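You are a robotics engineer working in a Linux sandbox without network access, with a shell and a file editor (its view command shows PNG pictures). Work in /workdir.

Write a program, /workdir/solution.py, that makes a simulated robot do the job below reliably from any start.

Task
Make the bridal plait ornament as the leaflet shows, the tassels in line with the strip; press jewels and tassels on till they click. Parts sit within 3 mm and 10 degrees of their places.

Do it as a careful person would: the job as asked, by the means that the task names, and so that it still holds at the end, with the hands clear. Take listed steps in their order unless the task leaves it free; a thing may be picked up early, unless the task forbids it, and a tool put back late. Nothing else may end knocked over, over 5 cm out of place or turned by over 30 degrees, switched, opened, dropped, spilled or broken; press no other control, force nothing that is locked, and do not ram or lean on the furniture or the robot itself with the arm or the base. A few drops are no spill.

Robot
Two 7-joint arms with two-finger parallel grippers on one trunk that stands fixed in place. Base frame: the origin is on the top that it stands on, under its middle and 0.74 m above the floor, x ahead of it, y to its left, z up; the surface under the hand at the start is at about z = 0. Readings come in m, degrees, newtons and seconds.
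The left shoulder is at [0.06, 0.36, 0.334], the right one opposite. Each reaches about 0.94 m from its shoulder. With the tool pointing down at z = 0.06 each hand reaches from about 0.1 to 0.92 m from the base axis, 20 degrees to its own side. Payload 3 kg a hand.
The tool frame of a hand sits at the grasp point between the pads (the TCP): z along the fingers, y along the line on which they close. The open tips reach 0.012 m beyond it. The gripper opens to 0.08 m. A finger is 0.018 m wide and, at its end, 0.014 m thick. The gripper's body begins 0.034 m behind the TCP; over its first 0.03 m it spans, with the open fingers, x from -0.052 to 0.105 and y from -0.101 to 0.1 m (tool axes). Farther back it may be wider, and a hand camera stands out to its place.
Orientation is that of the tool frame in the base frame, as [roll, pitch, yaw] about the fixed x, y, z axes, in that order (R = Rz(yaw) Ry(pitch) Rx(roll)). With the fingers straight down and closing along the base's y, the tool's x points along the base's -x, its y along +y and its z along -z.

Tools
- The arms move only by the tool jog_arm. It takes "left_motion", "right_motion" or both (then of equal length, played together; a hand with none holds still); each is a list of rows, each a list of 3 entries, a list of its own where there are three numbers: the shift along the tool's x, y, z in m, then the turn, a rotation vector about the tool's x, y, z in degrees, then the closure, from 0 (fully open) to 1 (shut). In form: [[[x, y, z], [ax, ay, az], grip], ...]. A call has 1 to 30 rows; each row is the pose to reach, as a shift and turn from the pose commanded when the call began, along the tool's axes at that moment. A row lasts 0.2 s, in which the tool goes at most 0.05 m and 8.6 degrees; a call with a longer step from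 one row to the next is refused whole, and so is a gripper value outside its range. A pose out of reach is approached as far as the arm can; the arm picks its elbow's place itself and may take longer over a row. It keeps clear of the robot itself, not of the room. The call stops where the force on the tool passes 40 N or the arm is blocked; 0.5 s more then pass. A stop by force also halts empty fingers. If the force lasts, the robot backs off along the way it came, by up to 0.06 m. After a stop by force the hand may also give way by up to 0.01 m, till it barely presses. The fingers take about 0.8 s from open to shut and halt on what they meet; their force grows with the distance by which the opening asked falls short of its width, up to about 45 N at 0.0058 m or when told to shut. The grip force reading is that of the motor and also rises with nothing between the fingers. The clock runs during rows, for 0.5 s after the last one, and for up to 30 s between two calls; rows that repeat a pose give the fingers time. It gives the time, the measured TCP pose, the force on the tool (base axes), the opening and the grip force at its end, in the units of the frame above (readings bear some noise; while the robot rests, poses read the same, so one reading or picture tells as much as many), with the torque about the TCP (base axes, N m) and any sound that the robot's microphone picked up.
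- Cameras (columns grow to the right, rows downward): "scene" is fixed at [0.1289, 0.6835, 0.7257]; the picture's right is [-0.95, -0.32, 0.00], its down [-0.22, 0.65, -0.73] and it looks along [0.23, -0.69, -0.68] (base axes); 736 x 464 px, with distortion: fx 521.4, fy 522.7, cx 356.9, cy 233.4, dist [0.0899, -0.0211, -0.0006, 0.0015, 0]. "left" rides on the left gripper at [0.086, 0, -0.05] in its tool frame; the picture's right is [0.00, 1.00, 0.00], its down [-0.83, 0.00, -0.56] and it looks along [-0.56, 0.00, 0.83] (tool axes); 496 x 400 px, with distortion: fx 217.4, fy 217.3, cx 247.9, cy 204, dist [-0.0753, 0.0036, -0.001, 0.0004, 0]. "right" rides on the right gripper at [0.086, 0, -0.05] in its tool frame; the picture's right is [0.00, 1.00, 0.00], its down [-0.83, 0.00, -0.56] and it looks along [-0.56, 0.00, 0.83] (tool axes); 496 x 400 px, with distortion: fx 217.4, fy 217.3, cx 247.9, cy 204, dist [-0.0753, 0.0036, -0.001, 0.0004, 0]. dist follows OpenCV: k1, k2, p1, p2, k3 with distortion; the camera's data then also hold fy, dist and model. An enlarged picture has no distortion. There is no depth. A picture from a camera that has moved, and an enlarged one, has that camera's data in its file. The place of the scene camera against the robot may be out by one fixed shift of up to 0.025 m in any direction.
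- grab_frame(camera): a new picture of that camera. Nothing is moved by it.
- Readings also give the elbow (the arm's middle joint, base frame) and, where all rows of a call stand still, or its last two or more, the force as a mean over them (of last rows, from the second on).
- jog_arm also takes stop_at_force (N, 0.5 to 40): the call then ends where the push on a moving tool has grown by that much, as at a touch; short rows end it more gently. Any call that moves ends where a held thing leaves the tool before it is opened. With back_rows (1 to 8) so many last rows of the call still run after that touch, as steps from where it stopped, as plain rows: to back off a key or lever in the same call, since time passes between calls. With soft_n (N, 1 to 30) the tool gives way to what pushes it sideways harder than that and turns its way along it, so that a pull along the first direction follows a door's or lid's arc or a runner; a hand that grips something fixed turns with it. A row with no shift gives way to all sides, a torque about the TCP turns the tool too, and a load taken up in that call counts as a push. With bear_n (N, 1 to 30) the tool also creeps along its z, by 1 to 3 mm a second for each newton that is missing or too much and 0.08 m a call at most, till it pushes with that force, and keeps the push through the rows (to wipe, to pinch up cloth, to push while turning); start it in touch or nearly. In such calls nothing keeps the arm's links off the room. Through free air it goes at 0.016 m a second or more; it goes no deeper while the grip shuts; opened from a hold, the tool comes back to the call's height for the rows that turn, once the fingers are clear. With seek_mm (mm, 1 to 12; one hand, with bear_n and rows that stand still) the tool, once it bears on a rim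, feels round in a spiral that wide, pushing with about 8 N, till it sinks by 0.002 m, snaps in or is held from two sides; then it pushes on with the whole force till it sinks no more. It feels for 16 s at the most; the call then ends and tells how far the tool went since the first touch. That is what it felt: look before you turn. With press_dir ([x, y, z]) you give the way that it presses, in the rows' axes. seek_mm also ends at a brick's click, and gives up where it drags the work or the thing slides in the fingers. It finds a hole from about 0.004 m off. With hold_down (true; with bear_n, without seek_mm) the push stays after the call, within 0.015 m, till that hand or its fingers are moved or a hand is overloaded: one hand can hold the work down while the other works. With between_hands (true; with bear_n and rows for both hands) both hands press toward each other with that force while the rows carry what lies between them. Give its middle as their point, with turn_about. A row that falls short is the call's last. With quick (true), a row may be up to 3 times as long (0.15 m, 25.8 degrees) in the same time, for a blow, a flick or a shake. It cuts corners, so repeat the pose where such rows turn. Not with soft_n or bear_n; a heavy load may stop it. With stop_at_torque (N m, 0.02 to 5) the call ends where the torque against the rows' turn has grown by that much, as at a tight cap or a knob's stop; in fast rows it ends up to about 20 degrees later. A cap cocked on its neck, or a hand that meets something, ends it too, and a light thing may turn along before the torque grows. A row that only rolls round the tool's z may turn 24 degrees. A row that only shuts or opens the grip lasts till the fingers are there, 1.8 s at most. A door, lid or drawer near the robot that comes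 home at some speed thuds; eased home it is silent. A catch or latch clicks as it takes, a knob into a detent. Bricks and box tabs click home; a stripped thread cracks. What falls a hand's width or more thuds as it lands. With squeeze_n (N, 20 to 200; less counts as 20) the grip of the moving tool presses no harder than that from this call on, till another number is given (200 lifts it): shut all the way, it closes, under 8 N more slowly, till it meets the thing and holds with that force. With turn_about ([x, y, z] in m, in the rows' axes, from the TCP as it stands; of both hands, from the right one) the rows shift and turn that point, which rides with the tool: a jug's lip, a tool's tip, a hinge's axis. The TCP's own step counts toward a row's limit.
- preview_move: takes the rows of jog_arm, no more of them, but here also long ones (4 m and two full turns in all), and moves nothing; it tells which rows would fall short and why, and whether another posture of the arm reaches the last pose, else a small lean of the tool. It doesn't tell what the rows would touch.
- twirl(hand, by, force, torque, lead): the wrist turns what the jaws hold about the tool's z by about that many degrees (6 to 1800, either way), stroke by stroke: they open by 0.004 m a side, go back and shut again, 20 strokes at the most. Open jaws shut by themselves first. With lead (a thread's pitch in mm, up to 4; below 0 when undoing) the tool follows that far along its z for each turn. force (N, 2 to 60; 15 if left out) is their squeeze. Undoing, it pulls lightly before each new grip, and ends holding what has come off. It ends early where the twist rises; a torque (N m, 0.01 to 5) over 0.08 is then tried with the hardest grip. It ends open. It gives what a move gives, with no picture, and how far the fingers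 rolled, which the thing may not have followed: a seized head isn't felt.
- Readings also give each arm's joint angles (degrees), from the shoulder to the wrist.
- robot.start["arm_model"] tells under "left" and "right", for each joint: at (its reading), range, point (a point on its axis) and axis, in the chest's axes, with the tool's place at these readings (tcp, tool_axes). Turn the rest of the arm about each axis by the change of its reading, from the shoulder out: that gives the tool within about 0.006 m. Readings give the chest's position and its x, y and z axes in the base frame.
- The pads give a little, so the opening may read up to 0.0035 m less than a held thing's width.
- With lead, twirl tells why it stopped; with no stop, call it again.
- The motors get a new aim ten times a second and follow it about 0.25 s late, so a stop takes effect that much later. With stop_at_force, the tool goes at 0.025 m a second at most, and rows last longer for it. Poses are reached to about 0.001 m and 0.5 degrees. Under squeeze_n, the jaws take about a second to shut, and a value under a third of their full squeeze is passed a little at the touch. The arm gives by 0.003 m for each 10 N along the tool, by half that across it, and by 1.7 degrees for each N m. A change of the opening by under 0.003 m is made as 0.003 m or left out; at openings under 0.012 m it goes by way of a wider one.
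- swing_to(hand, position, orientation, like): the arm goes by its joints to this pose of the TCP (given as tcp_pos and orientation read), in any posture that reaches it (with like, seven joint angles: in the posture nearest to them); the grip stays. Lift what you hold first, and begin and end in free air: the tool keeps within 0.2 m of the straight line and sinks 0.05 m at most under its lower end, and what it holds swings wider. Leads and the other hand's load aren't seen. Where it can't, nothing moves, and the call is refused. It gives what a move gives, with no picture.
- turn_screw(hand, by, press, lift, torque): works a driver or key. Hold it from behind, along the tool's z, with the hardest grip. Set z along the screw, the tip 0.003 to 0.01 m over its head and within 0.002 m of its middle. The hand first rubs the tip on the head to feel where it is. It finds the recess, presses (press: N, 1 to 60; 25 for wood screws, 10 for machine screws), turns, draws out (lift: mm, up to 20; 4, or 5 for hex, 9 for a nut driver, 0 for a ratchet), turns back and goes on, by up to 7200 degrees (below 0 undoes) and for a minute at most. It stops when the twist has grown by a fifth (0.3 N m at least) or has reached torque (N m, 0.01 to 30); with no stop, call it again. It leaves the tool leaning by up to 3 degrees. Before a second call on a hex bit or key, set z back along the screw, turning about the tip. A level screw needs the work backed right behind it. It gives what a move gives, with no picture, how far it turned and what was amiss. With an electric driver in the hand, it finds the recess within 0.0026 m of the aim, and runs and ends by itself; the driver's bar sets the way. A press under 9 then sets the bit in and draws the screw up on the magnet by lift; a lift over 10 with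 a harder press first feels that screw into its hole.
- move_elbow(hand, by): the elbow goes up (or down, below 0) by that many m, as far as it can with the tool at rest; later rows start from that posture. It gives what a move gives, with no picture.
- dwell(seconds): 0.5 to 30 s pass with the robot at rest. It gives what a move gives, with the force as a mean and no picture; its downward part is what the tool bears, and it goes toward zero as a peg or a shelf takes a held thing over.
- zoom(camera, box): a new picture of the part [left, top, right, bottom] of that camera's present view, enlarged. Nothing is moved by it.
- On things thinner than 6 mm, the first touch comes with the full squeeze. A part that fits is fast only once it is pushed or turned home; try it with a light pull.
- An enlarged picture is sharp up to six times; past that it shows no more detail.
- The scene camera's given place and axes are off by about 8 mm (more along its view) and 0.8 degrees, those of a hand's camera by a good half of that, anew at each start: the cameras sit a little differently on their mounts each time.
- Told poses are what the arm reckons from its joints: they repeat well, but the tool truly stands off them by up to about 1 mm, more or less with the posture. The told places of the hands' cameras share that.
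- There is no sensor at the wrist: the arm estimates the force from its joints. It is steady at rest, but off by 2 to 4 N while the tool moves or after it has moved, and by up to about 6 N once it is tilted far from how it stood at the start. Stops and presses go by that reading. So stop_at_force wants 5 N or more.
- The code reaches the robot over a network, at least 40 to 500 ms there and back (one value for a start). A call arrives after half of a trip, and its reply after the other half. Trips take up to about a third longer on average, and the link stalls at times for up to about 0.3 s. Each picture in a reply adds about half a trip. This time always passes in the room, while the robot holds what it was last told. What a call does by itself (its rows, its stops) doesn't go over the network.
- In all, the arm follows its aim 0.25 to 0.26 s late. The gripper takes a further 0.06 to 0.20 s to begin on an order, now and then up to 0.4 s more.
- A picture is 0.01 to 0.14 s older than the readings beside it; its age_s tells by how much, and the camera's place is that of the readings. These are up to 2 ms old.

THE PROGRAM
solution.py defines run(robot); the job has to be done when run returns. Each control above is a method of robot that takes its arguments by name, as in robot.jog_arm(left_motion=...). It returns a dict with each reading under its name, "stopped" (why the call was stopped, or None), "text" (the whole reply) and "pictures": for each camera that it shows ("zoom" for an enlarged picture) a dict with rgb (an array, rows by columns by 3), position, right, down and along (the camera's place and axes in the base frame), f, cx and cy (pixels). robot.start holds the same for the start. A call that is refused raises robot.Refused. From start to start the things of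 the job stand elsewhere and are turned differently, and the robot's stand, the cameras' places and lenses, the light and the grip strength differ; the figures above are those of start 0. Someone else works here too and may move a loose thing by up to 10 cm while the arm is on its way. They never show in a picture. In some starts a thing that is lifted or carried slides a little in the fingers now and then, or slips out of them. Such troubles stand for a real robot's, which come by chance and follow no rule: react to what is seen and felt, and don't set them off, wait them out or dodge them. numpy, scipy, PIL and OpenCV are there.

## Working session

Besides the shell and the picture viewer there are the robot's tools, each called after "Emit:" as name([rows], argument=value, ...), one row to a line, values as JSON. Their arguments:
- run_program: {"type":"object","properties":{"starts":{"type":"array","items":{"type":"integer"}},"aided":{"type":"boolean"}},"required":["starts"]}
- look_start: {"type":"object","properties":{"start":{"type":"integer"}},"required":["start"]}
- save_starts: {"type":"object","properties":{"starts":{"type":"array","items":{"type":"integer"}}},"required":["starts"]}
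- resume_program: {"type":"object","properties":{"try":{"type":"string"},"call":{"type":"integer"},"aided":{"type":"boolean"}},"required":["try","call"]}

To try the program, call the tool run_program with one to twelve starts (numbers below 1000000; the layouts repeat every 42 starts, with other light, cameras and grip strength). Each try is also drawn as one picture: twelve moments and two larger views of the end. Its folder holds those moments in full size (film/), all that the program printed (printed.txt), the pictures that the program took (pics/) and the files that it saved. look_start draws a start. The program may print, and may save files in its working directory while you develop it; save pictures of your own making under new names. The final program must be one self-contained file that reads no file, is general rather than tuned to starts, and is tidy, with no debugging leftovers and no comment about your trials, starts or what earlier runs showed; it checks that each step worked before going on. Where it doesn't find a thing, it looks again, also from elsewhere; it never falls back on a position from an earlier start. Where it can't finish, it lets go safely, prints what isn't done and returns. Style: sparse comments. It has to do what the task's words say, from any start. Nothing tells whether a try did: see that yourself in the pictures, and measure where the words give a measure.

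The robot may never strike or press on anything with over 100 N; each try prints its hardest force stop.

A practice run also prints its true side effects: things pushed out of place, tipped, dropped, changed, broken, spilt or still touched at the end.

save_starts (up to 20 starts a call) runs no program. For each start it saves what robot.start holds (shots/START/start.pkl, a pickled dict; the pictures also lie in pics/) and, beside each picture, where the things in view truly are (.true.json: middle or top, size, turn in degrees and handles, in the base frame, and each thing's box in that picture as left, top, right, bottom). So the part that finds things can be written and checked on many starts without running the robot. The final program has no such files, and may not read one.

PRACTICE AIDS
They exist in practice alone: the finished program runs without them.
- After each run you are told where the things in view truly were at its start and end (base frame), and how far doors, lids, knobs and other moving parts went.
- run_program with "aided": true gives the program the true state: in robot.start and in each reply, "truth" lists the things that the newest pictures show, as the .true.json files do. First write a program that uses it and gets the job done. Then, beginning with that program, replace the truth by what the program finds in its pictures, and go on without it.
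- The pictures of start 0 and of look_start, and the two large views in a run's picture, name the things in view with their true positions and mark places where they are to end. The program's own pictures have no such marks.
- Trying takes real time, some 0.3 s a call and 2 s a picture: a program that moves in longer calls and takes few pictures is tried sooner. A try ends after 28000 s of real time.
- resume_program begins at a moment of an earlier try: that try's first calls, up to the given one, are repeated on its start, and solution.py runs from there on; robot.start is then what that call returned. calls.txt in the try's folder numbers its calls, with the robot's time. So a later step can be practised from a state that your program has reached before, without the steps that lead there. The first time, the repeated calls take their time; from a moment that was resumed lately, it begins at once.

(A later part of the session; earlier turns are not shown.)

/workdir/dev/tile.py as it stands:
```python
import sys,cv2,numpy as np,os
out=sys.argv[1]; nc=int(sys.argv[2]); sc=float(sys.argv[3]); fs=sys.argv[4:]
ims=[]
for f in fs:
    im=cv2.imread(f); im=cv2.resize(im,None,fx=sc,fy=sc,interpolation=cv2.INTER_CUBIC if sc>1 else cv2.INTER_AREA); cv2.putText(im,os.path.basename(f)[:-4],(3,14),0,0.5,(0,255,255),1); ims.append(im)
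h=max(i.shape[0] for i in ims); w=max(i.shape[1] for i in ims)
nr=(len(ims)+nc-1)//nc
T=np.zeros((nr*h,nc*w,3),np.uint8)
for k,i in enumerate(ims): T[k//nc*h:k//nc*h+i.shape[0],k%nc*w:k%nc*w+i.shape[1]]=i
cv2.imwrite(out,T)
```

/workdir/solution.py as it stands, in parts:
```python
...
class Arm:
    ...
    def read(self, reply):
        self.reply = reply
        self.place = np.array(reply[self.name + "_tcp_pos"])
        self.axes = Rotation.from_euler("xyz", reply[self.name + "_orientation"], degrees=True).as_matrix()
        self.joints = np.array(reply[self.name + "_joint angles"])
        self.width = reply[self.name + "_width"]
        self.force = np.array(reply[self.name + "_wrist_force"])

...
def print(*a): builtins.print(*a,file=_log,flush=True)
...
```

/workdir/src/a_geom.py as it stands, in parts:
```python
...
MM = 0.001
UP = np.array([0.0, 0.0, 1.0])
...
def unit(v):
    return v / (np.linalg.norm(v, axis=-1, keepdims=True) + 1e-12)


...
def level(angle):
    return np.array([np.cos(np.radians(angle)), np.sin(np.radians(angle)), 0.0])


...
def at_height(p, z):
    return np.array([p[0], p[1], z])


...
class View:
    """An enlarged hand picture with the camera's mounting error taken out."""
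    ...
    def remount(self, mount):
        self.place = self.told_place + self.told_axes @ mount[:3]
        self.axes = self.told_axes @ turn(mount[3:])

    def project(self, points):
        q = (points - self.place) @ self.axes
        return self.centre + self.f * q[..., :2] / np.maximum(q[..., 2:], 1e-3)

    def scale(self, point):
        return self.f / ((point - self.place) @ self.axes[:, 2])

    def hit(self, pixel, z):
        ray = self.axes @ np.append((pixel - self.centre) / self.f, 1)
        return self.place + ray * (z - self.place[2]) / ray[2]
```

Emit:
run_program(starts=[3,10,18,25,31,34,37,15], aided=true)

```text
start 3: the program crashed; ended at 171 s after 148 calls; force stops 0; side effects: none; picture: runs/014_start3/film.png
truly, at the start (base frame, m): large bud wreath middle [0.448, 0.087, 0.028], turned -90.0 degrees; large bud wreath middle [0.448, 0.342, 0.028], turned -59.0 degrees; medium bud wreath middle [0.448, -0.083, 0.028], turned -28.0 degrees; medium bud wreath middle [0.448, 0.257, 0.028], turned 3.0 degrees; small bud wreath middle [0.448, 0.002, 0.028], turned 34.0 degrees; small bud wreath middle [0.448, 0.172, 0.028], turned 65.0 degrees; jewel middle [0.194, 0.221, 0.007], turned -22.0 degrees; jewel middle [0.247, 0.187, 0.019], turned -95.0 degrees; jewel middle [0.178, -0.147, 0.007], turned -78.0 degrees; jewel middle [0.189, -0.093, 0.007], turned 29.0 degrees; jewel middle [0.259, 0.312, 0.019], turned 43.0 degrees; jewel middle [0.203, -0.018, 0.007], turned 28.0 degrees; tassel middle [0.313, 0.253, 0.022], turned 15.0 degrees; tassel middle [0.349, 0.436, 0.01], turned 172.0 degrees; tassel middle [0.165, 0.114, 0.01], turned 90.0 degrees; plait ornament leaflet middle [0.619, 0.071, 0.133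], turned -87.0 degrees
truly, at the end (base frame, m): large bud wreath middle [0.448, 0.087, 0.028], turned -90.0 degrees; large bud wreath middle [0.448, 0.342, 0.028], turned -59.0 degrees; medium bud wreath middle [0.448, -0.083, 0.028], turned -28.0 degrees; medium bud wreath middle [0.448, 0.257, 0.028], turned 3.0 degrees; small bud wreath middle [0.448, 0.002, 0.028], turned 34.0 degrees; small bud wreath middle [0.448, 0.172, 0.028], turned 65.0 degrees; jewel middle [0.194, 0.221, 0.007], turned -22.0 degrees; jewel middle [0.247, 0.187, 0.019], turned -95.0 degrees; jewel middle [0.178, -0.147, 0.007], turned -78.0 degrees; jewel middle [0.189, -0.093, 0.007], turned 29.0 degrees; jewel middle [0.259, 0.312, 0.019], turned 43.0 degrees; jewel middle [0.203, -0.018, 0.007], turned 28.0 degrees; tassel middle [0.313, 0.253, 0.022], turned 15.0 degrees; tassel middle [0.349, 0.436, 0.01], turned 172.0 degrees; tassel middle [0.165, 0.114, 0.01], turned 90.0 degrees; plait board middle [0.353, 0.072, 0.013], turned -90.0 degrees
Traceback (most recent call last):
  File "solution.py", line 314, in run
    if abs(a.joints[2])>20: a.swing(a.place,a.axes)
                            ~~~~~~~^^^^^^^^^^^^^^^^
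  File "solution.py", line 217, in swing
    orientation=orientation.tolist(), like=joints.tolist()))
                                           ^^^^^^^^^^^^^
AttributeError: 'NoneType' object has no attribute 'tolist'

start 10: the program ran to its end; ended at 202 s after 163 calls; force stops 0; side effects: none; picture: runs/014_start10/film.png
truly, at the start (base frame, m): large bud wreath middle [0.448, 0.087, 0.028], turned -90.0 degrees; large bud wreath middle [0.448, 0.342, 0.028], turned -59.0 degrees; medium bud wreath middle [0.448, -0.083, 0.028], turned -28.0 degrees; medium bud wreath middle [0.448, 0.257, 0.028], turned 3.0 degrees; small bud wreath middle [0.448, 0.002, 0.028], turned 34.0 degrees; small bud wreath middle [0.448, 0.172, 0.028], turned 65.0 degrees; jewel middle [0.377, -0.251, 0.019], turned 84.0 degrees; jewel middle [0.175, 0.306, 0.007], turned -108.0 degrees; jewel middle [0.212, 0.013, 0.012], turned -112.0 degrees; jewel middle [0.183, -0.131, 0.007], turned -103.0 degrees; jewel middle [0.195, 0.178, 0.007], turned -40.0 degrees; jewel middle [0.266, -0.25, 0.019], turned 115.0 degrees; tassel middle [0.301, 0.263, 0.022], turned 100.0 degrees; tassel middle [0.227, 0.253, 0.022], turned 178.0 degrees; tassel middle [0.248, 0.089, 0.022], turned -135.0 degrees; plait ornament leaflet middle [0.615, 0.08, 0.133], turned -90.0 degrees
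truly, at the end (base frame, m): large bud wreath middle [0.448, 0.087, 0.028], turned -90.0 degrees; large bud wreath middle [0.448, 0.342, 0.028], turned -59.0 degrees; medium bud wreath middle [0.448, -0.083, 0.028], turned -28.0 degrees; medium bud wreath middle [0.448, 0.257, 0.028], turned 3.0 degrees; small bud wreath middle [0.448, 0.002, 0.028], turned 34.0 degrees; small bud wreath middle [0.448, 0.172, 0.028], turned 65.0 degrees; jewel middle [0.377, -0.251, 0.019], turned 84.0 degrees; jewel middle [0.175, 0.306, 0.007], turned -108.0 degrees; jewel middle [0.212, 0.013, 0.012], turned -112.0 degrees; jewel middle [0.183, -0.131, 0.007], turned -103.0 degrees; jewel middle [0.195, 0.178, 0.007], turned -40.0 degrees; jewel middle [0.266, -0.25, 0.019], turned 115.0 degrees; tassel middle [0.301, 0.263, 0.022], turned 100.0 degrees; tassel middle [0.227, 0.253, 0.022], turned 178.0 degrees; tassel middle [0.248, 0.089, 0.022], turned -135.0 degrees

start 18: the program ran to its end; ended at 176 s after 172 calls; force stops 0; side effects: none; picture: runs/014_start18/film.png
truly, at the start (base frame, m): large bud wreath middle [0.448, 0.087, 0.028], turned -90.0 degrees; large bud wreath middle [0.448, 0.342, 0.028], turned -59.0 degrees; medium bud wreath middle [0.448, -0.083, 0.028], turned -28.0 degrees; medium bud wreath middle [0.448, 0.257, 0.028], turned 3.0 degrees; small bud wreath middle [0.448, 0.002, 0.028], turned 34.0 degrees; small bud wreath middle [0.448, 0.172, 0.028], turned 65.0 degrees; jewel middle [0.419, -0.193, 0.019], turned -48.0 degrees; jewel middle [0.385, 0.444, 0.007], turned -166.0 degrees; jewel middle [0.168, -0.202, 0.007], turned 161.0 degrees; jewel middle [0.203, -0.186, 0.011], turned 89.0 degrees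; jewel middle [0.176, 0.174, 0.007], turned 47.0 degrees; jewel middle [0.166, -0.062, 0.007], turned 20.0 degrees; tassel middle [0.246, 0.381, 0.022], turned 89.0 degrees; tassel middle [0.232, 0.219, 0.022], turned 61.0 degrees; tassel middle [0.327, 0.31, 0.022], turned 7.0 degrees; plait ornament leaflet middle [0.602, 0.086, 0.133], turned -91.0 degrees
truly, at the end (base frame, m): large bud wreath middle [0.448, 0.087, 0.028], turned -90.0 degrees; large bud wreath middle [0.448, 0.342, 0.028], turned -59.0 degrees; medium bud wreath middle [0.448, -0.083, 0.028], turned -28.0 degrees; medium bud wreath middle [0.448, 0.257, 0.028], turned 3.0 degrees; small bud wreath middle [0.448, 0.002, 0.028], turned 34.0 degrees; small bud wreath middle [0.448, 0.172, 0.028], turned 65.0 degrees; jewel middle [0.419, -0.193, 0.019], turned -48.0 degrees; jewel middle [0.385, 0.444, 0.007], turned -166.0 degrees; jewel middle [0.203, -0.186, 0.011], turned 89.0 degrees; jewel middle [0.176, 0.174, 0.007], turned 47.0 degrees; jewel middle [0.166, -0.062, 0.007], turned 20.0 degrees; tassel middle [0.246, 0.381, 0.022], turned 89.0 degrees; tassel middle [0.232, 0.219, 0.022], turned 61.0 degrees; tassel middle [0.327, 0.31, 0.022], turned 7.0 degrees

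start 25: the program ran to its end; ended at 203 s after 188 calls; force stops 0; side effects: none; picture: runs/014_start25/film.png
truly, at the start (base frame, m): large bud wreath middle [0.448, -0.113, 0.028], turned -90.0 degrees; large bud wreath middle [0.448, 0.142, 0.028], turned -59.0 degrees; medium bud wreath middle [0.448, -0.283, 0.028], turned -28.0 degrees; medium bud wreath middle [0.448, 0.057, 0.028], turned 3.0 degrees; small bud wreath middle [0.448, -0.198, 0.028], turned 34.0 degrees; small bud wreath middle [0.448, -0.028, 0.028], turned 65.0 degrees; jewel middle [0.286, -0.186, 0.019], turned 24.0 degrees; jewel middle [0.193, 0.119, 0.007], turned 27.0 degrees; jewel middle [0.201, -0.094, 0.007], turned 3.0 degrees; jewel middle [0.16, -0.167, 0.01], turned -114.0 degrees; jewel middle [0.276, -0.326, 0.019], turned -7.0 degrees; jewel middle [0.212, -0.3, 0.012], turned 130.0 degrees; tassel middle [0.294, 0.159, 0.022], turned -37.0 degrees; tassel middle [0.154, -0.189, 0.01], turned -174.0 degrees; tassel middle [0.164, -0.001, 0.01], turned -15.0 degrees; plait ornament leaflet middle [0.628, -0.127, 0.133], turned -90.0 degrees
truly, at the end (base frame, m): large bud wreath middle [0.448, -0.113, 0.028], turned -90.0 degrees; large bud wreath middle [0.448, 0.142, 0.028], turned -59.0 degrees; medium bud wreath middle [0.448, -0.283, 0.028], turned -28.0 degrees; medium bud wreath middle [0.448, 0.057, 0.028], turned 3.0 degrees; small bud wreath middle [0.448, -0.198, 0.028], turned 34.0 degrees; small bud wreath middle [0.448, -0.028, 0.028], turned 65.0 degrees; jewel middle [0.286, -0.186, 0.019], turned 24.0 degrees; jewel middle [0.193, 0.119, 0.007], turned 27.0 degrees; jewel middle [0.201, -0.094, 0.007], turned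 3.0 degrees; jewel middle [0.16, -0.167, 0.01], turned -114.0 degrees; jewel middle [0.276, -0.326, 0.019], turned -7.0 degrees; jewel middle [0.212, -0.3, 0.012], turned 130.0 degrees; tassel middle [0.294, 0.159, 0.022], turned -37.0 degrees; tassel middle [0.154, -0.189, 0.01], turned -174.0 degrees; tassel middle [0.164, -0.001, 0.01], turned -15.0 degrees

start 31: the program ran to its end; ended at 188 s after 181 calls; force stops 0; side effects: none; picture: runs/014_start31/film.png
truly, at the start (base frame, m): large bud wreath middle [0.448, -0.013, 0.028], turned -90.0 degrees; large bud wreath middle [0.448, 0.242, 0.028], turned -59.0 degrees; medium bud wreath middle [0.448, -0.183, 0.028], turned -28.0 degrees; medium bud wreath middle [0.448, 0.157, 0.028], turned 3.0 degrees; small bud wreath middle [0.448, -0.098, 0.028], turned 34.0 degrees; small bud wreath middle [0.448, 0.072, 0.028], turned 65.0 degrees; jewel middle [0.436, -0.292, 0.019], turned 53.0 degrees; jewel middle [0.189, 0.159, 0.007], turned -21.0 degrees; jewel middle [0.248, -0.255, 0.019], turned 126.0 degrees; jewel middle [0.204, -0.022, 0.007], turned -1.0 degrees; jewel middle [0.187, -0.158, 0.007], turned 59.0 degrees; jewel middle [0.3, -0.406, 0.007], turned 45.0 degrees; tassel middle [0.336, 0.246, 0.022], turned -153.0 degrees; tassel middle [0.291, 0.172, 0.022], turned 25.0 degrees; tassel middle [0.199, 0.268, 0.01], turned 112.0 degrees; plait strip middle [0.353, -0.09, 0.025], turned -90.0 degrees
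truly, at the end (base frame, m): large bud wreath middle [0.448, -0.013, 0.028], turned -90.0 degrees; large bud wreath middle [0.448, 0.242, 0.028], turned -59.0 degrees; medium bud wreath middle [0.448, -0.183, 0.028], turned -28.0 degrees; medium bud wreath middle [0.448, 0.157, 0.028], turned 3.0 degrees; small bud wreath middle [0.448, -0.098, 0.028], turned 34.0 degrees; small bud wreath middle [0.448, 0.072, 0.028], turned 65.0 degrees; jewel middle [0.436, -0.292, 0.019], turned 53.0 degrees; jewel middle [0.189, 0.159, 0.007], turned -21.0 degrees; jewel middle [0.248, -0.255, 0.019], turned 126.0 degrees; jewel middle [0.204, -0.022, 0.007], turned -1.0 degrees; jewel middle [0.187, -0.158, 0.007], turned 59.0 degrees; jewel middle [0.3, -0.406, 0.007], turned 45.0 degrees; tassel middle [0.336, 0.246, 0.022], turned -153.0 degrees; tassel middle [0.291, 0.172, 0.022], turned 25.0 degrees; tassel middle [0.199, 0.268, 0.01], turned 112.0 degrees

start 34: the program crashed; ended at 89 s after 90 calls; force stops 0; side effects: none; picture: runs/014_start34/film.png
truly, at the start (base frame, m): large bud wreath middle [0.448, -0.013, 0.028], turned -90.0 degrees; large bud wreath middle [0.448, 0.242, 0.028], turned -59.0 degrees; medium bud wreath middle [0.448, -0.183, 0.028], turned -28.0 degrees; medium bud wreath middle [0.448, 0.157, 0.028], turned 3.0 degrees; small bud wreath middle [0.448, -0.098, 0.028], turned 34.0 degrees; small bud wreath middle [0.448, 0.072, 0.028], turned 65.0 degrees; jewel middle [0.317, 0.142, 0.019], turned 162.0 degrees; jewel middle [0.257, -0.311, 0.019], turned -92.0 degrees; jewel middle [0.173, -0.282, 0.007], turned -159.0 degrees; jewel middle [0.246, 0.027, 0.019], turned 98.0 degrees; jewel middle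 [0.203, -0.13, 0.01], turned -97.0 degrees; jewel middle [0.176, -0.065, 0.007], turned 90.0 degrees; tassel middle [0.19, 0.22, 0.01], turned 70.0 degrees; tassel middle [0.206, 0.11, 0.01], turned -80.0 degrees; tassel middle [0.174, 0.054, 0.01], turned -100.0 degrees; plait ornament leaflet middle [0.615, -0.023, 0.133], turned -88.0 degrees
truly, at the end (base frame, m): large bud wreath middle [0.448, -0.013, 0.028], turned -90.0 degrees; large bud wreath middle [0.448, 0.242, 0.028], turned -59.0 degrees; medium bud wreath middle [0.448, -0.183, 0.028], turned -28.0 degrees; medium bud wreath middle [0.448, 0.157, 0.028], turned 3.0 degrees; small bud wreath middle [0.448, -0.098, 0.028], turned 34.0 degrees; small bud wreath middle [0.448, 0.072, 0.028], turned 65.0 degrees; jewel middle [0.317, 0.142, 0.019], turned 162.0 degrees; jewel middle [0.257, -0.311, 0.019], turned -92.0 degrees; jewel middle [0.173, -0.282, 0.007], turned -159.0 degrees; jewel middle [0.246, 0.027, 0.019], turned 98.0 degrees; jewel middle [0.203, -0.13, 0.01], turned -97.0 degrees; jewel middle [0.176, -0.065, 0.007], turned 90.0 degrees; tassel middle [0.206, 0.11, 0.01], turned -80.0 degrees; tassel middle [0.174, 0.054, 0.01], turned -100.0 degrees; plait strip middle [0.353, -0.09, 0.025], turned -90.0 degrees; plait board middle [0.353, -0.028, 0.013], turned -90.0 degrees
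Traceback (most recent call last):
  File "solution.py", line 314, in run
    if abs(a.joints[2])>20: a.swing(a.place,a.axes)
                            ~~~~~~~^^^^^^^^^^^^^^^^
  File "solution.py", line 217, in swing
    orientation=orientation.tolist(), like=joints.tolist()))
                                           ^^^^^^^^^^^^^
AttributeError: 'NoneType' object has no attribute 'tolist'

start 37: the program ran to its end; ended at 168 s after 190 calls; force stops 0; side effects: none; picture: runs/014_start37/film.png
truly, at the start (base frame, m): large bud wreath middle [0.448, -0.013, 0.028], turned -90.0 degrees; large bud wreath middle [0.448, 0.242, 0.028], turned -59.0 degrees; medium bud wreath middle [0.448, -0.183, 0.028], turned -28.0 degrees; medium bud wreath middle [0.448, 0.157, 0.028], turned 3.0 degrees; small bud wreath middle [0.448, -0.098, 0.028], turned 34.0 degrees; small bud wreath middle [0.448, 0.072, 0.028], turned 65.0 degrees; jewel middle [0.243, -0.294, 0.019], turned 139.0 degrees; jewel middle [0.276, -0.185, 0.019], turned 136.0 degrees; jewel middle [0.383, -0.329, 0.019], turned 164.0 degrees; jewel middle [0.19, -0.073, 0.007], turned -131.0 degrees; jewel middle [0.261, 0.046, 0.019], turned 46.0 degrees; jewel middle [0.181, -0.168, 0.007], turned 6.0 degrees; tassel middle [0.186, 0.273, 0.01], turned 77.0 degrees; tassel middle [0.161, 0.189, 0.01], turned 175.0 degrees; tassel middle [0.263, -0.106, 0.022], turned 73.0 degrees; plait ornament leaflet middle [0.609, -0.057, 0.133], turned -93.0 degrees
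truly, at the end (base frame, m): large bud wreath middle [0.448, -0.013, 0.028], turned -90.0 degrees; large bud wreath middle [0.448, 0.242, 0.028], turned -59.0 degrees; medium bud wreath middle [0.448, -0.183, 0.028], turned -28.0 degrees; medium bud wreath middle [0.448, 0.157, 0.028], turned 3.0 degrees; small bud wreath middle [0.448, -0.098, 0.028], turned 34.0 degrees; small bud wreath middle [0.448, 0.072, 0.028], turned 65.0 degrees; jewel middle [0.243, -0.294, 0.019], turned 139.0 degrees; jewel middle [0.276, -0.185, 0.019], turned 136.0 degrees; jewel middle [0.383, -0.329, 0.019], turned 164.0 degrees; jewel middle [0.19, -0.073, 0.007], turned -131.0 degrees; jewel middle [0.261, 0.046, 0.019], turned 46.0 degrees; jewel middle [0.181, -0.168, 0.007], turned 6.0 degrees; tassel middle [0.186, 0.273, 0.01], turned 77.0 degrees; tassel middle [0.161, 0.189, 0.01], turned 175.0 degrees; tassel middle [0.263, -0.106, 0.022], turned 73.0 degrees

start 15: the program ran to its end; ended at 190 s after 161 calls; force stops 0; side effects: none; picture: runs/014_start15/film.png
truly, at the start (base frame, m): large bud wreath middle [0.448, -0.113, 0.028], turned -90.0 degrees; large bud wreath middle [0.448, 0.142, 0.028], turned -59.0 degrees; medium bud wreath middle [0.448, -0.283, 0.028], turned -28.0 degrees; medium bud wreath middle [0.448, 0.057, 0.028], turned 3.0 degrees; small bud wreath middle [0.448, -0.198, 0.028], turned 34.0 degrees; small bud wreath middle [0.448, -0.028, 0.028], turned 65.0 degrees; jewel middle [0.263, -0.482, 0.007], turned -55.0 degrees; jewel middle [0.198, -0.276, 0.007], turned -133.0 degrees; jewel middle [0.264, -0.246, 0.019], turned 52.0 degrees; jewel middle [0.2, -0.179, 0.007], turned 48.0 degrees; jewel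 middle [0.313, 0.063, 0.019], turned 3.0 degrees; jewel middle [0.34, -0.435, 0.019], turned 58.0 degrees; tassel middle [0.17, 0.16, 0.01], turned 94.0 degrees; tassel middle [0.235, 0.047, 0.022], turned 147.0 degrees; tassel middle [0.525, 0.19, 0.01], turned -88.0 degrees; plait ornament leaflet middle [0.611, -0.098, 0.133], turned -92.0 degrees
truly, at the end (base frame, m): large bud wreath middle [0.448, -0.113, 0.028], turned -90.0 degrees; large bud wreath middle [0.448, 0.142, 0.028], turned -59.0 degrees; medium bud wreath middle [0.448, -0.283, 0.028], turned -28.0 degrees; medium bud wreath middle [0.448, 0.057, 0.028], turned 3.0 degrees; small bud wreath middle [0.448, -0.198, 0.028], turned 34.0 degrees; small bud wreath middle [0.448, -0.028, 0.028], turned 65.0 degrees; jewel middle [0.263, -0.482, 0.007], turned -55.0 degrees; jewel middle [0.198, -0.276, 0.007], turned -133.0 degrees; jewel middle [0.264, -0.246, 0.019], turned 52.0 degrees; jewel middle [0.2, -0.179, 0.007], turned 48.0 degrees; jewel middle [0.313, 0.063, 0.019], turned 3.0 degrees; jewel middle [0.34, -0.435, 0.019], turned 58.0 degrees; tassel middle [0.17, 0.16, 0.01], turned 94.0 degrees; tassel middle [0.235, 0.047, 0.022], turned 147.0 degrees; tassel middle [0.525, 0.19, 0.01], turned -88.0 degrees
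```

```bash
cd /workdir
cat > src/b_vision.py <<'E'

# ---------------------------------------------------------------- part models and their fitting

BODY, WHITE, BLACK, HOLE, GEM = range(1, 6)


def lathe(profile, sides=20, axis=2):
    """Points of a convex turned piece; the profile lists (position on the axis, radius) in mm."""
    points = [at_height(r * level(a), z) for z, r in profile for a in np.arange(sides) * 360 / sides]
    return np.roll(points, axis + 1, axis=1) * MM


def beads(count, ring, height, radius, axis=2):
    ball = lathe([(radius * np.sin(a), radius * np.cos(a)) for a in np.radians([-75, -38, 0, 38, 75])], 10)
    return [(WHITE, ball + centre) for centre in lathe([(height, ring)], count, axis)]


class Shape:
    """Labelled convex pieces, drawn from far to near. A piece may name the point that it is ranked by."""

    def __init__(self, pieces):
        self.labels = [piece[0] for piece in pieces]
        self.points = np.vstack([piece[1] for piece in pieces])
        self.ends = np.cumsum([0] + [len(piece[1]) for piece in pieces])
        self.ranks = np.array([piece[2] if len(piece) > 2 else piece[1].mean(0) for piece in pieces])

    def draw(self, view, place, axes):
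        """Label picture of the shape and the pixel of its top left corner."""
        pixels = view.project(self.points @ axes.T + place)
        corner = np.floor(pixels.min(0)).astype(int)
        fixed = np.rint((pixels - corner) * 16).astype(np.int32)
        canvas = np.zeros(fixed.max(0)[::-1] // 16 + 2, np.uint8)
        for i in np.argsort(self.ranks @ ((view.place - place) @ axes), kind="stable"):
            cv2.fillConvexPoly(canvas, cv2.convexHull(fixed[self.ends[i]:self.ends[i + 1]]), self.labels[i], shift=4)
        return canvas, corner

    def score(self, views, place, axes):
        """Area (mm2, mean of the views) where the pictures agree with the shape, less that where they don't."""
        total = 0.0
        for view in views:
            canvas, (u, v) = self.draw(view, place, axes)
            canvas = canvas[max(-v, 0):, max(-u, 0):]
            index = view.index[max(v, 0):, max(u, 0):][:canvas.shape[0], :canvas.shape[1]]
            agreed = view.evidence.take(index + canvas[:index.shape[0], :index.shape[1]]).sum()
            total += agreed * (unit(place - view.place) @ view.axes[:, 2]) / (view.scale(place) * MM) ** 2
        return total / len(views)


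def shrunk(view, maps, factor=1.0):
    """A copy of the view that carries one evidence map (-1 to 1) for each label."""
    small = copy.copy(view)
    layers = [cv2.resize(np.float32(maps.get(label, 0 * maps[BODY])), None, fx=factor, fy=factor,
                         interpolation=cv2.INTER_AREA) for label in range(GEM + 1)]
    small.evidence = np.dstack(layers)
    small.index = np.arange(layers[0].size, dtype=np.int32).reshape(layers[0].shape) * len(layers)
    small.f, small.centre = view.f * factor, (view.centre + 0.5) * factor - 0.5
    return small


def climb(gain, size, step=1.0, finest=0.1):
    """Pattern search from zero for the top of `gain`."""
    x, best = np.zeros(size), gain(np.zeros(size))
    for _ in range(60):
        origin = x
        for direction in np.eye(size) * step:
            for trial in (x + direction, x - direction):
                if (value := gain(trial)) > best:
                    x, best = trial, value
                    break
        stride = x - origin
        while stride.any() and (value := gain(x + stride)) > best:
            x, best = x + stride, value
        if not stride.any():
            step /= 2
            if step < finest:
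                break
    return x, best


def logs(rgb, blur=0.8):
    return np.moveaxis(np.log(cv2.GaussianBlur(np.float32(rgb), (0, 0), blur) + 4), 2, 0)


def ramp(value, low, high):
    return np.clip((value - low) / (high - low), 0, 1)


def stud_evidence(rgb):
    r, g, b = logs(rgb)
    return {BODY: 2 * ramp(2 * r - g - b, -0.8, 0.4) - 1}

E
sed -i '1i import copy\n' src/a_geom.py
cat > dev/lib.py <<'E'
import pickle,glob,time,sys
for _f in sorted(glob.glob('/workdir/src/[a-y]*.py')): exec(compile(open(_f).read(),_f,'exec'))
np.set_printoptions(suppress=True,precision=2,linewidth=200)
def datasets():
    for f in sorted(glob.glob('/workdir/runs/0*/data.pkl')): yield int(f.split('start')[1].split('/')[0]),pickle.load(open(f,'rb'))
def sheet(ims,nc,name='/workdir/dev/t.png',sc=1):
    ims=[np.dstack([i]*3) if i.ndim==2 else i for i in ims]
    h=max(i.shape[0] for i in ims); w=max(i.shape[1] for i in ims)
    T=np.zeros(((len(ims)+nc-1)//nc*h,nc*w,3),np.uint8)
    for k,i in enumerate(ims): T[k//nc*h:k//nc*h+i.shape[0],k%nc*w:k%nc*w+i.shape[1]]=i
    cv2.imwrite(name,cv2.resize(T[:,:,::-1],None,fx=sc,fy=sc,interpolation=cv2.INTER_AREA if sc<1 else cv2.INTER_CUBIC))
def overlay(view,shape,p,A,crop=None):
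    c,(u,v)=shape.draw(view,p,A); im=(255*(view.rgb/255.)**0.7).astype(np.uint8)
    L=cv2.warpAffine(c,np.float32([[1,0,u],[0,1,v]]),im.shape[1::-1],flags=cv2.INTER_NEAREST)
    e=(L!=np.roll(L,1,0))|(L!=np.roll(L,1,1)); im[e]=(255,0,255)
    if crop: 
        q=view.project(p); im=cv2.getRectSubPix(im,(crop,crop),(float(round(q[0]))+.5,float(round(q[1]))+.5))
    return im
E
cat > dev/cal1.py <<'E'
exec(open('/workdir/dev/lib.py').read())
def stud(d): return Shape([(BODY,lathe([(-d[0],d[1]),(0,d[1])])),(BODY,lathe([(0,d[2]),(d[3],d[2]),(d[4],d[5])]))])
dims=np.array([11,2.7,1.8,7,10,1.0])
def sights(view,S,z):
    v=shrunk(view,stud_evidence(view.rgb)); out=[]
    m=cv2.morphologyEx(np.uint8(v.evidence[...,1]>0),cv2.MORPH_OPEN,np.ones((15,15),np.uint8))
    n,lab,st,cen=cv2.connectedComponentsWithStats(m)
    for i in range(1,n):
        if not(300<st[i,4]<3000) or min(cen[i][0],496-cen[i][0],cen[i][1],394-cen[i][1])<55: continue
        p=v.hit(cen[i],z); B=v.axes[:,:2]*MM
        x,s=climb(lambda x:S.score([v],p+B@x,np.eye(3)),2,1,0.02)
        r,g,b=logs(view.rgb); ring=cv2.dilate(np.uint8(lab==i),np.ones((41,41)))>cv2.dilate(np.uint8(lab==i),np.ones((21,21)))
        if ((g>b)&(g>r))[ring].mean()>0.75: out.append((v,v.project(p+B@x),p+B@x))
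    return out
for s,D in datasets():
  for arm in ('left','right'):
    if not D['cal'][arm]: continue
    S=stud(dims); obs=[]
    for k,(pic,_,_) in enumerate(D['cal'][arm]): obs+=[(*o,k//3) for o in sights(View(pic,np.zeros(6)),S,0.028)]
    P=[];ids=[]
    for o in obs:
        d=[np.linalg.norm(o[2]-p) for p in P]
        if d and min(d)<0.025: ids.append(np.argmin(d))
        else: ids.append(len(P)); P.append(o[2])
    def res(x):
        r=[]
        for o,i in zip(obs,ids):
            o[0].remount(np.r_[x[:3]*MM,x[3:6]]); p=np.r_[x[7+2*i:9+2*i],x[6]]*MM
            r.append((o[0].project(p)-o[1])/o[0].scale(p)/MM)
        return np.concatenate(r)
    f=least_squares(res,np.r_[np.zeros(6),28,(np.array(P)[:,:2]/MM).ravel()],loss='soft_l1',f_scale=0.3); r=res(f.x)
    Q=f.x[7:].reshape(-1,2)-D['X0'][:2]/MM
    print(s,arm,len(obs),f.x[:7],'rms %.2f'%r.std(),Q[np.argsort(Q[:,1])].round(1).tolist())
    if s in(6,9):
        pts=[]
        for o,i in zip(obs,ids):
            p=np.r_[f.x[7+2*i:9+2*i],f.x[6]]*MM; q=o[0].hit(o[1],p[2]); pts.append(q)
        x,sc=climb(lambda x:(lambda S:sum(S.score([o[0]],p+x[6]*MM*UP,np.eye(3)) for o,p in zip(obs,pts)))(stud(dims+x[:6])),7,0.4,0.05); dims=dims+x[:6]; print('dims',dims,x[6],sc/len(obs))
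        sheet([overlay(o[0],stud(dims),p+x[6]*MM*UP,np.eye(3),120) for o,p in zip(obs,pts)][:16],8,sc=2)
E
time python3 dev/cal1.py
```

```text
6 left 21 [-0.66 -0.94  3.55 -0.81  0.14  0.16 29.48] rms 0.14 [[-0.5, -95.3], [-0.5, -35.7], [-0.3, 19.4], [-0.0, 69.7]]
dims [10.    3.    2.1   5.9   8.85  1.2 ] 0.20000000000000004 53.52194103785886
6 right 29 [ 0.11 -0.16 -3.97  0.54 -0.03 -0.61 29.88] rms 0.65 [[-0.7, 20.4], [-0.8, 70.7], [-0.9, 116.4], [24.5, 157.1], [-26.3, 158.3], [-0.8, 187.4]]
dims [9.9 2.9 2.2 5.2 8.6 1.2] -0.20000000000000004 39.488897570829934
9 left 23 [ 2.89 -4.14 -4.84  0.12  0.42  0.29 28.97] rms 0.14 [[-0.5, -158.9], [-0.5, -95.0], [-0.3, -35.5], [-0.2, 19.6]]
dims [10.15  3.    2.2   5.5   8.55  1.2 ] 0.1 56.003434665273836
9 right 31 [-1.32  1.09 -4.28  0.13 -0.13  0.02 29.97] rms 0.91 [[-0.4, -35.5], [-0.2, 19.5], [-0.2, 70.1], [-0.1, 116.2], [25.4, 151.5], [-24.0, 155.5]]
dims [10.3   3.    2.2   4.95  8.4   1.2 ] 0.0 48.45221547209741
10 left 20 [ 1.06 -0.07 12.29 -0.08  0.14  0.63 30.61] rms 0.13 [[-0.2, -159.6], [-0.3, -95.4], [0.0, -35.7], [0.3, 19.0]]
10 right 29 [-3.06  0.56 -0.59 -0.02 -0.16  0.09 30.45] rms 0.10 [[0.2, -35.3], [0.3, 19.7], [0.3, 70.3], [0.4, 116.6], [25.7, 152.2], [-25.4, 157.5]]
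15 left 26 [-0.68 -0.42  3.58 -0.45  0.03 -0.05 30.9 ] rms 0.12 [[0.3, -35.5], [0.3, 19.5], [0.4, 70.3], [0.5, 116.5]]
15 right 13 [-0.75 -6.74 14.96 -0.2  -0.32 -0.42 24.23] rms 0.88 [[0.2, 116.1], [26.7, 159.4], [-0.2, 189.2]]
18 left 25 [  0.74  -0.18 -12.38  -0.16   0.31  -0.85  30.09] rms 0.10 [[0.3, -158.5], [-0.1, -94.6], [-0.3, -35.1], [-0.5, 19.8]]
18 right 28 [ 0.58 -4.94 -4.5  -0.73 -0.14  0.48 30.78] rms 0.86 [[0.4, -35.8], [0.4, 19.2], [0.5, 69.9], [0.6, 116.1], [-23.6, 155.4], [26.7, 157.4]]
25 left 24 [ 0.05 -0.41  7.77 -0.38  0.15 -0.04 30.84] rms 0.16 [[-0.2, -35.5], [-0.3, 19.5], [-0.0, 70.2], [-0.1, 116.2]]
25 right 16 [-3.25  5.6   1.33  2.87 -0.08 -1.2  24.86] rms 1.01 [[1.2, 72.0], [0.7, 116.4], [26.8, 159.4], [-26.3, 159.7], [0.4, 188.7]]
3 left 24 [ 5.88 -5.87  3.69 -0.45  0.64 -0.72 30.03] rms 0.21 [[-0.2, -159.8], [-0.5, -95.7], [-0.7, -35.9], [-0.9, 18.8]]
3 right 22 [ 5.71 -2.97 11.55 -0.85  0.02 -0.31 31.15] rms 0.15 [[0.8, -35.2], [0.5, 19.8], [0.4, 70.6], [0.2, 116.7], [-27.9, 145.0]]
31 left 26 [  0.6   -0.77 -13.05  -0.39   0.01   0.18  30.17] rms 0.13 [[0.3, -94.6], [0.3, -35.6], [0.1, 19.3], [0.1, 69.7], [0.1, 115.5]]
31 right 29 [-1.1  -2.54  2.48  1.   -0.    0.03 24.96] rms 1.15 [[1.3, 71.8], [0.5, 117.0], [-23.7, 158.9], [25.4, 159.5], [0.3, 187.0]]
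34 left 25 [ 3.67 -1.8  -3.81  0.06 -0.52 -0.01 29.82] rms 0.10 [[0.2, -96.1], [-0.0, -35.9], [-0.1, 19.1], [-0.0, 69.7], [-0.0, 115.5]]
37 left 25 [-0.42 -1.04 -3.53 -0.77  0.16  0.37 30.26] rms 0.13 [[0.5, -95.8], [0.1, -35.8], [-0.0, 19.3], [-0.1, 70.0], [-0.1, 115.8]]
37 right 29 [-0.4   2.16 11.13  2.45 -0.39  0.06 22.67] rms 1.12 [[-1.2, 67.2], [-1.1, 114.1], [-26.0, 157.3], [25.3, 157.6], [-0.4, 186.9]]
real	0m14.349s
user	0m14.181s
sys	0m0.537s
```

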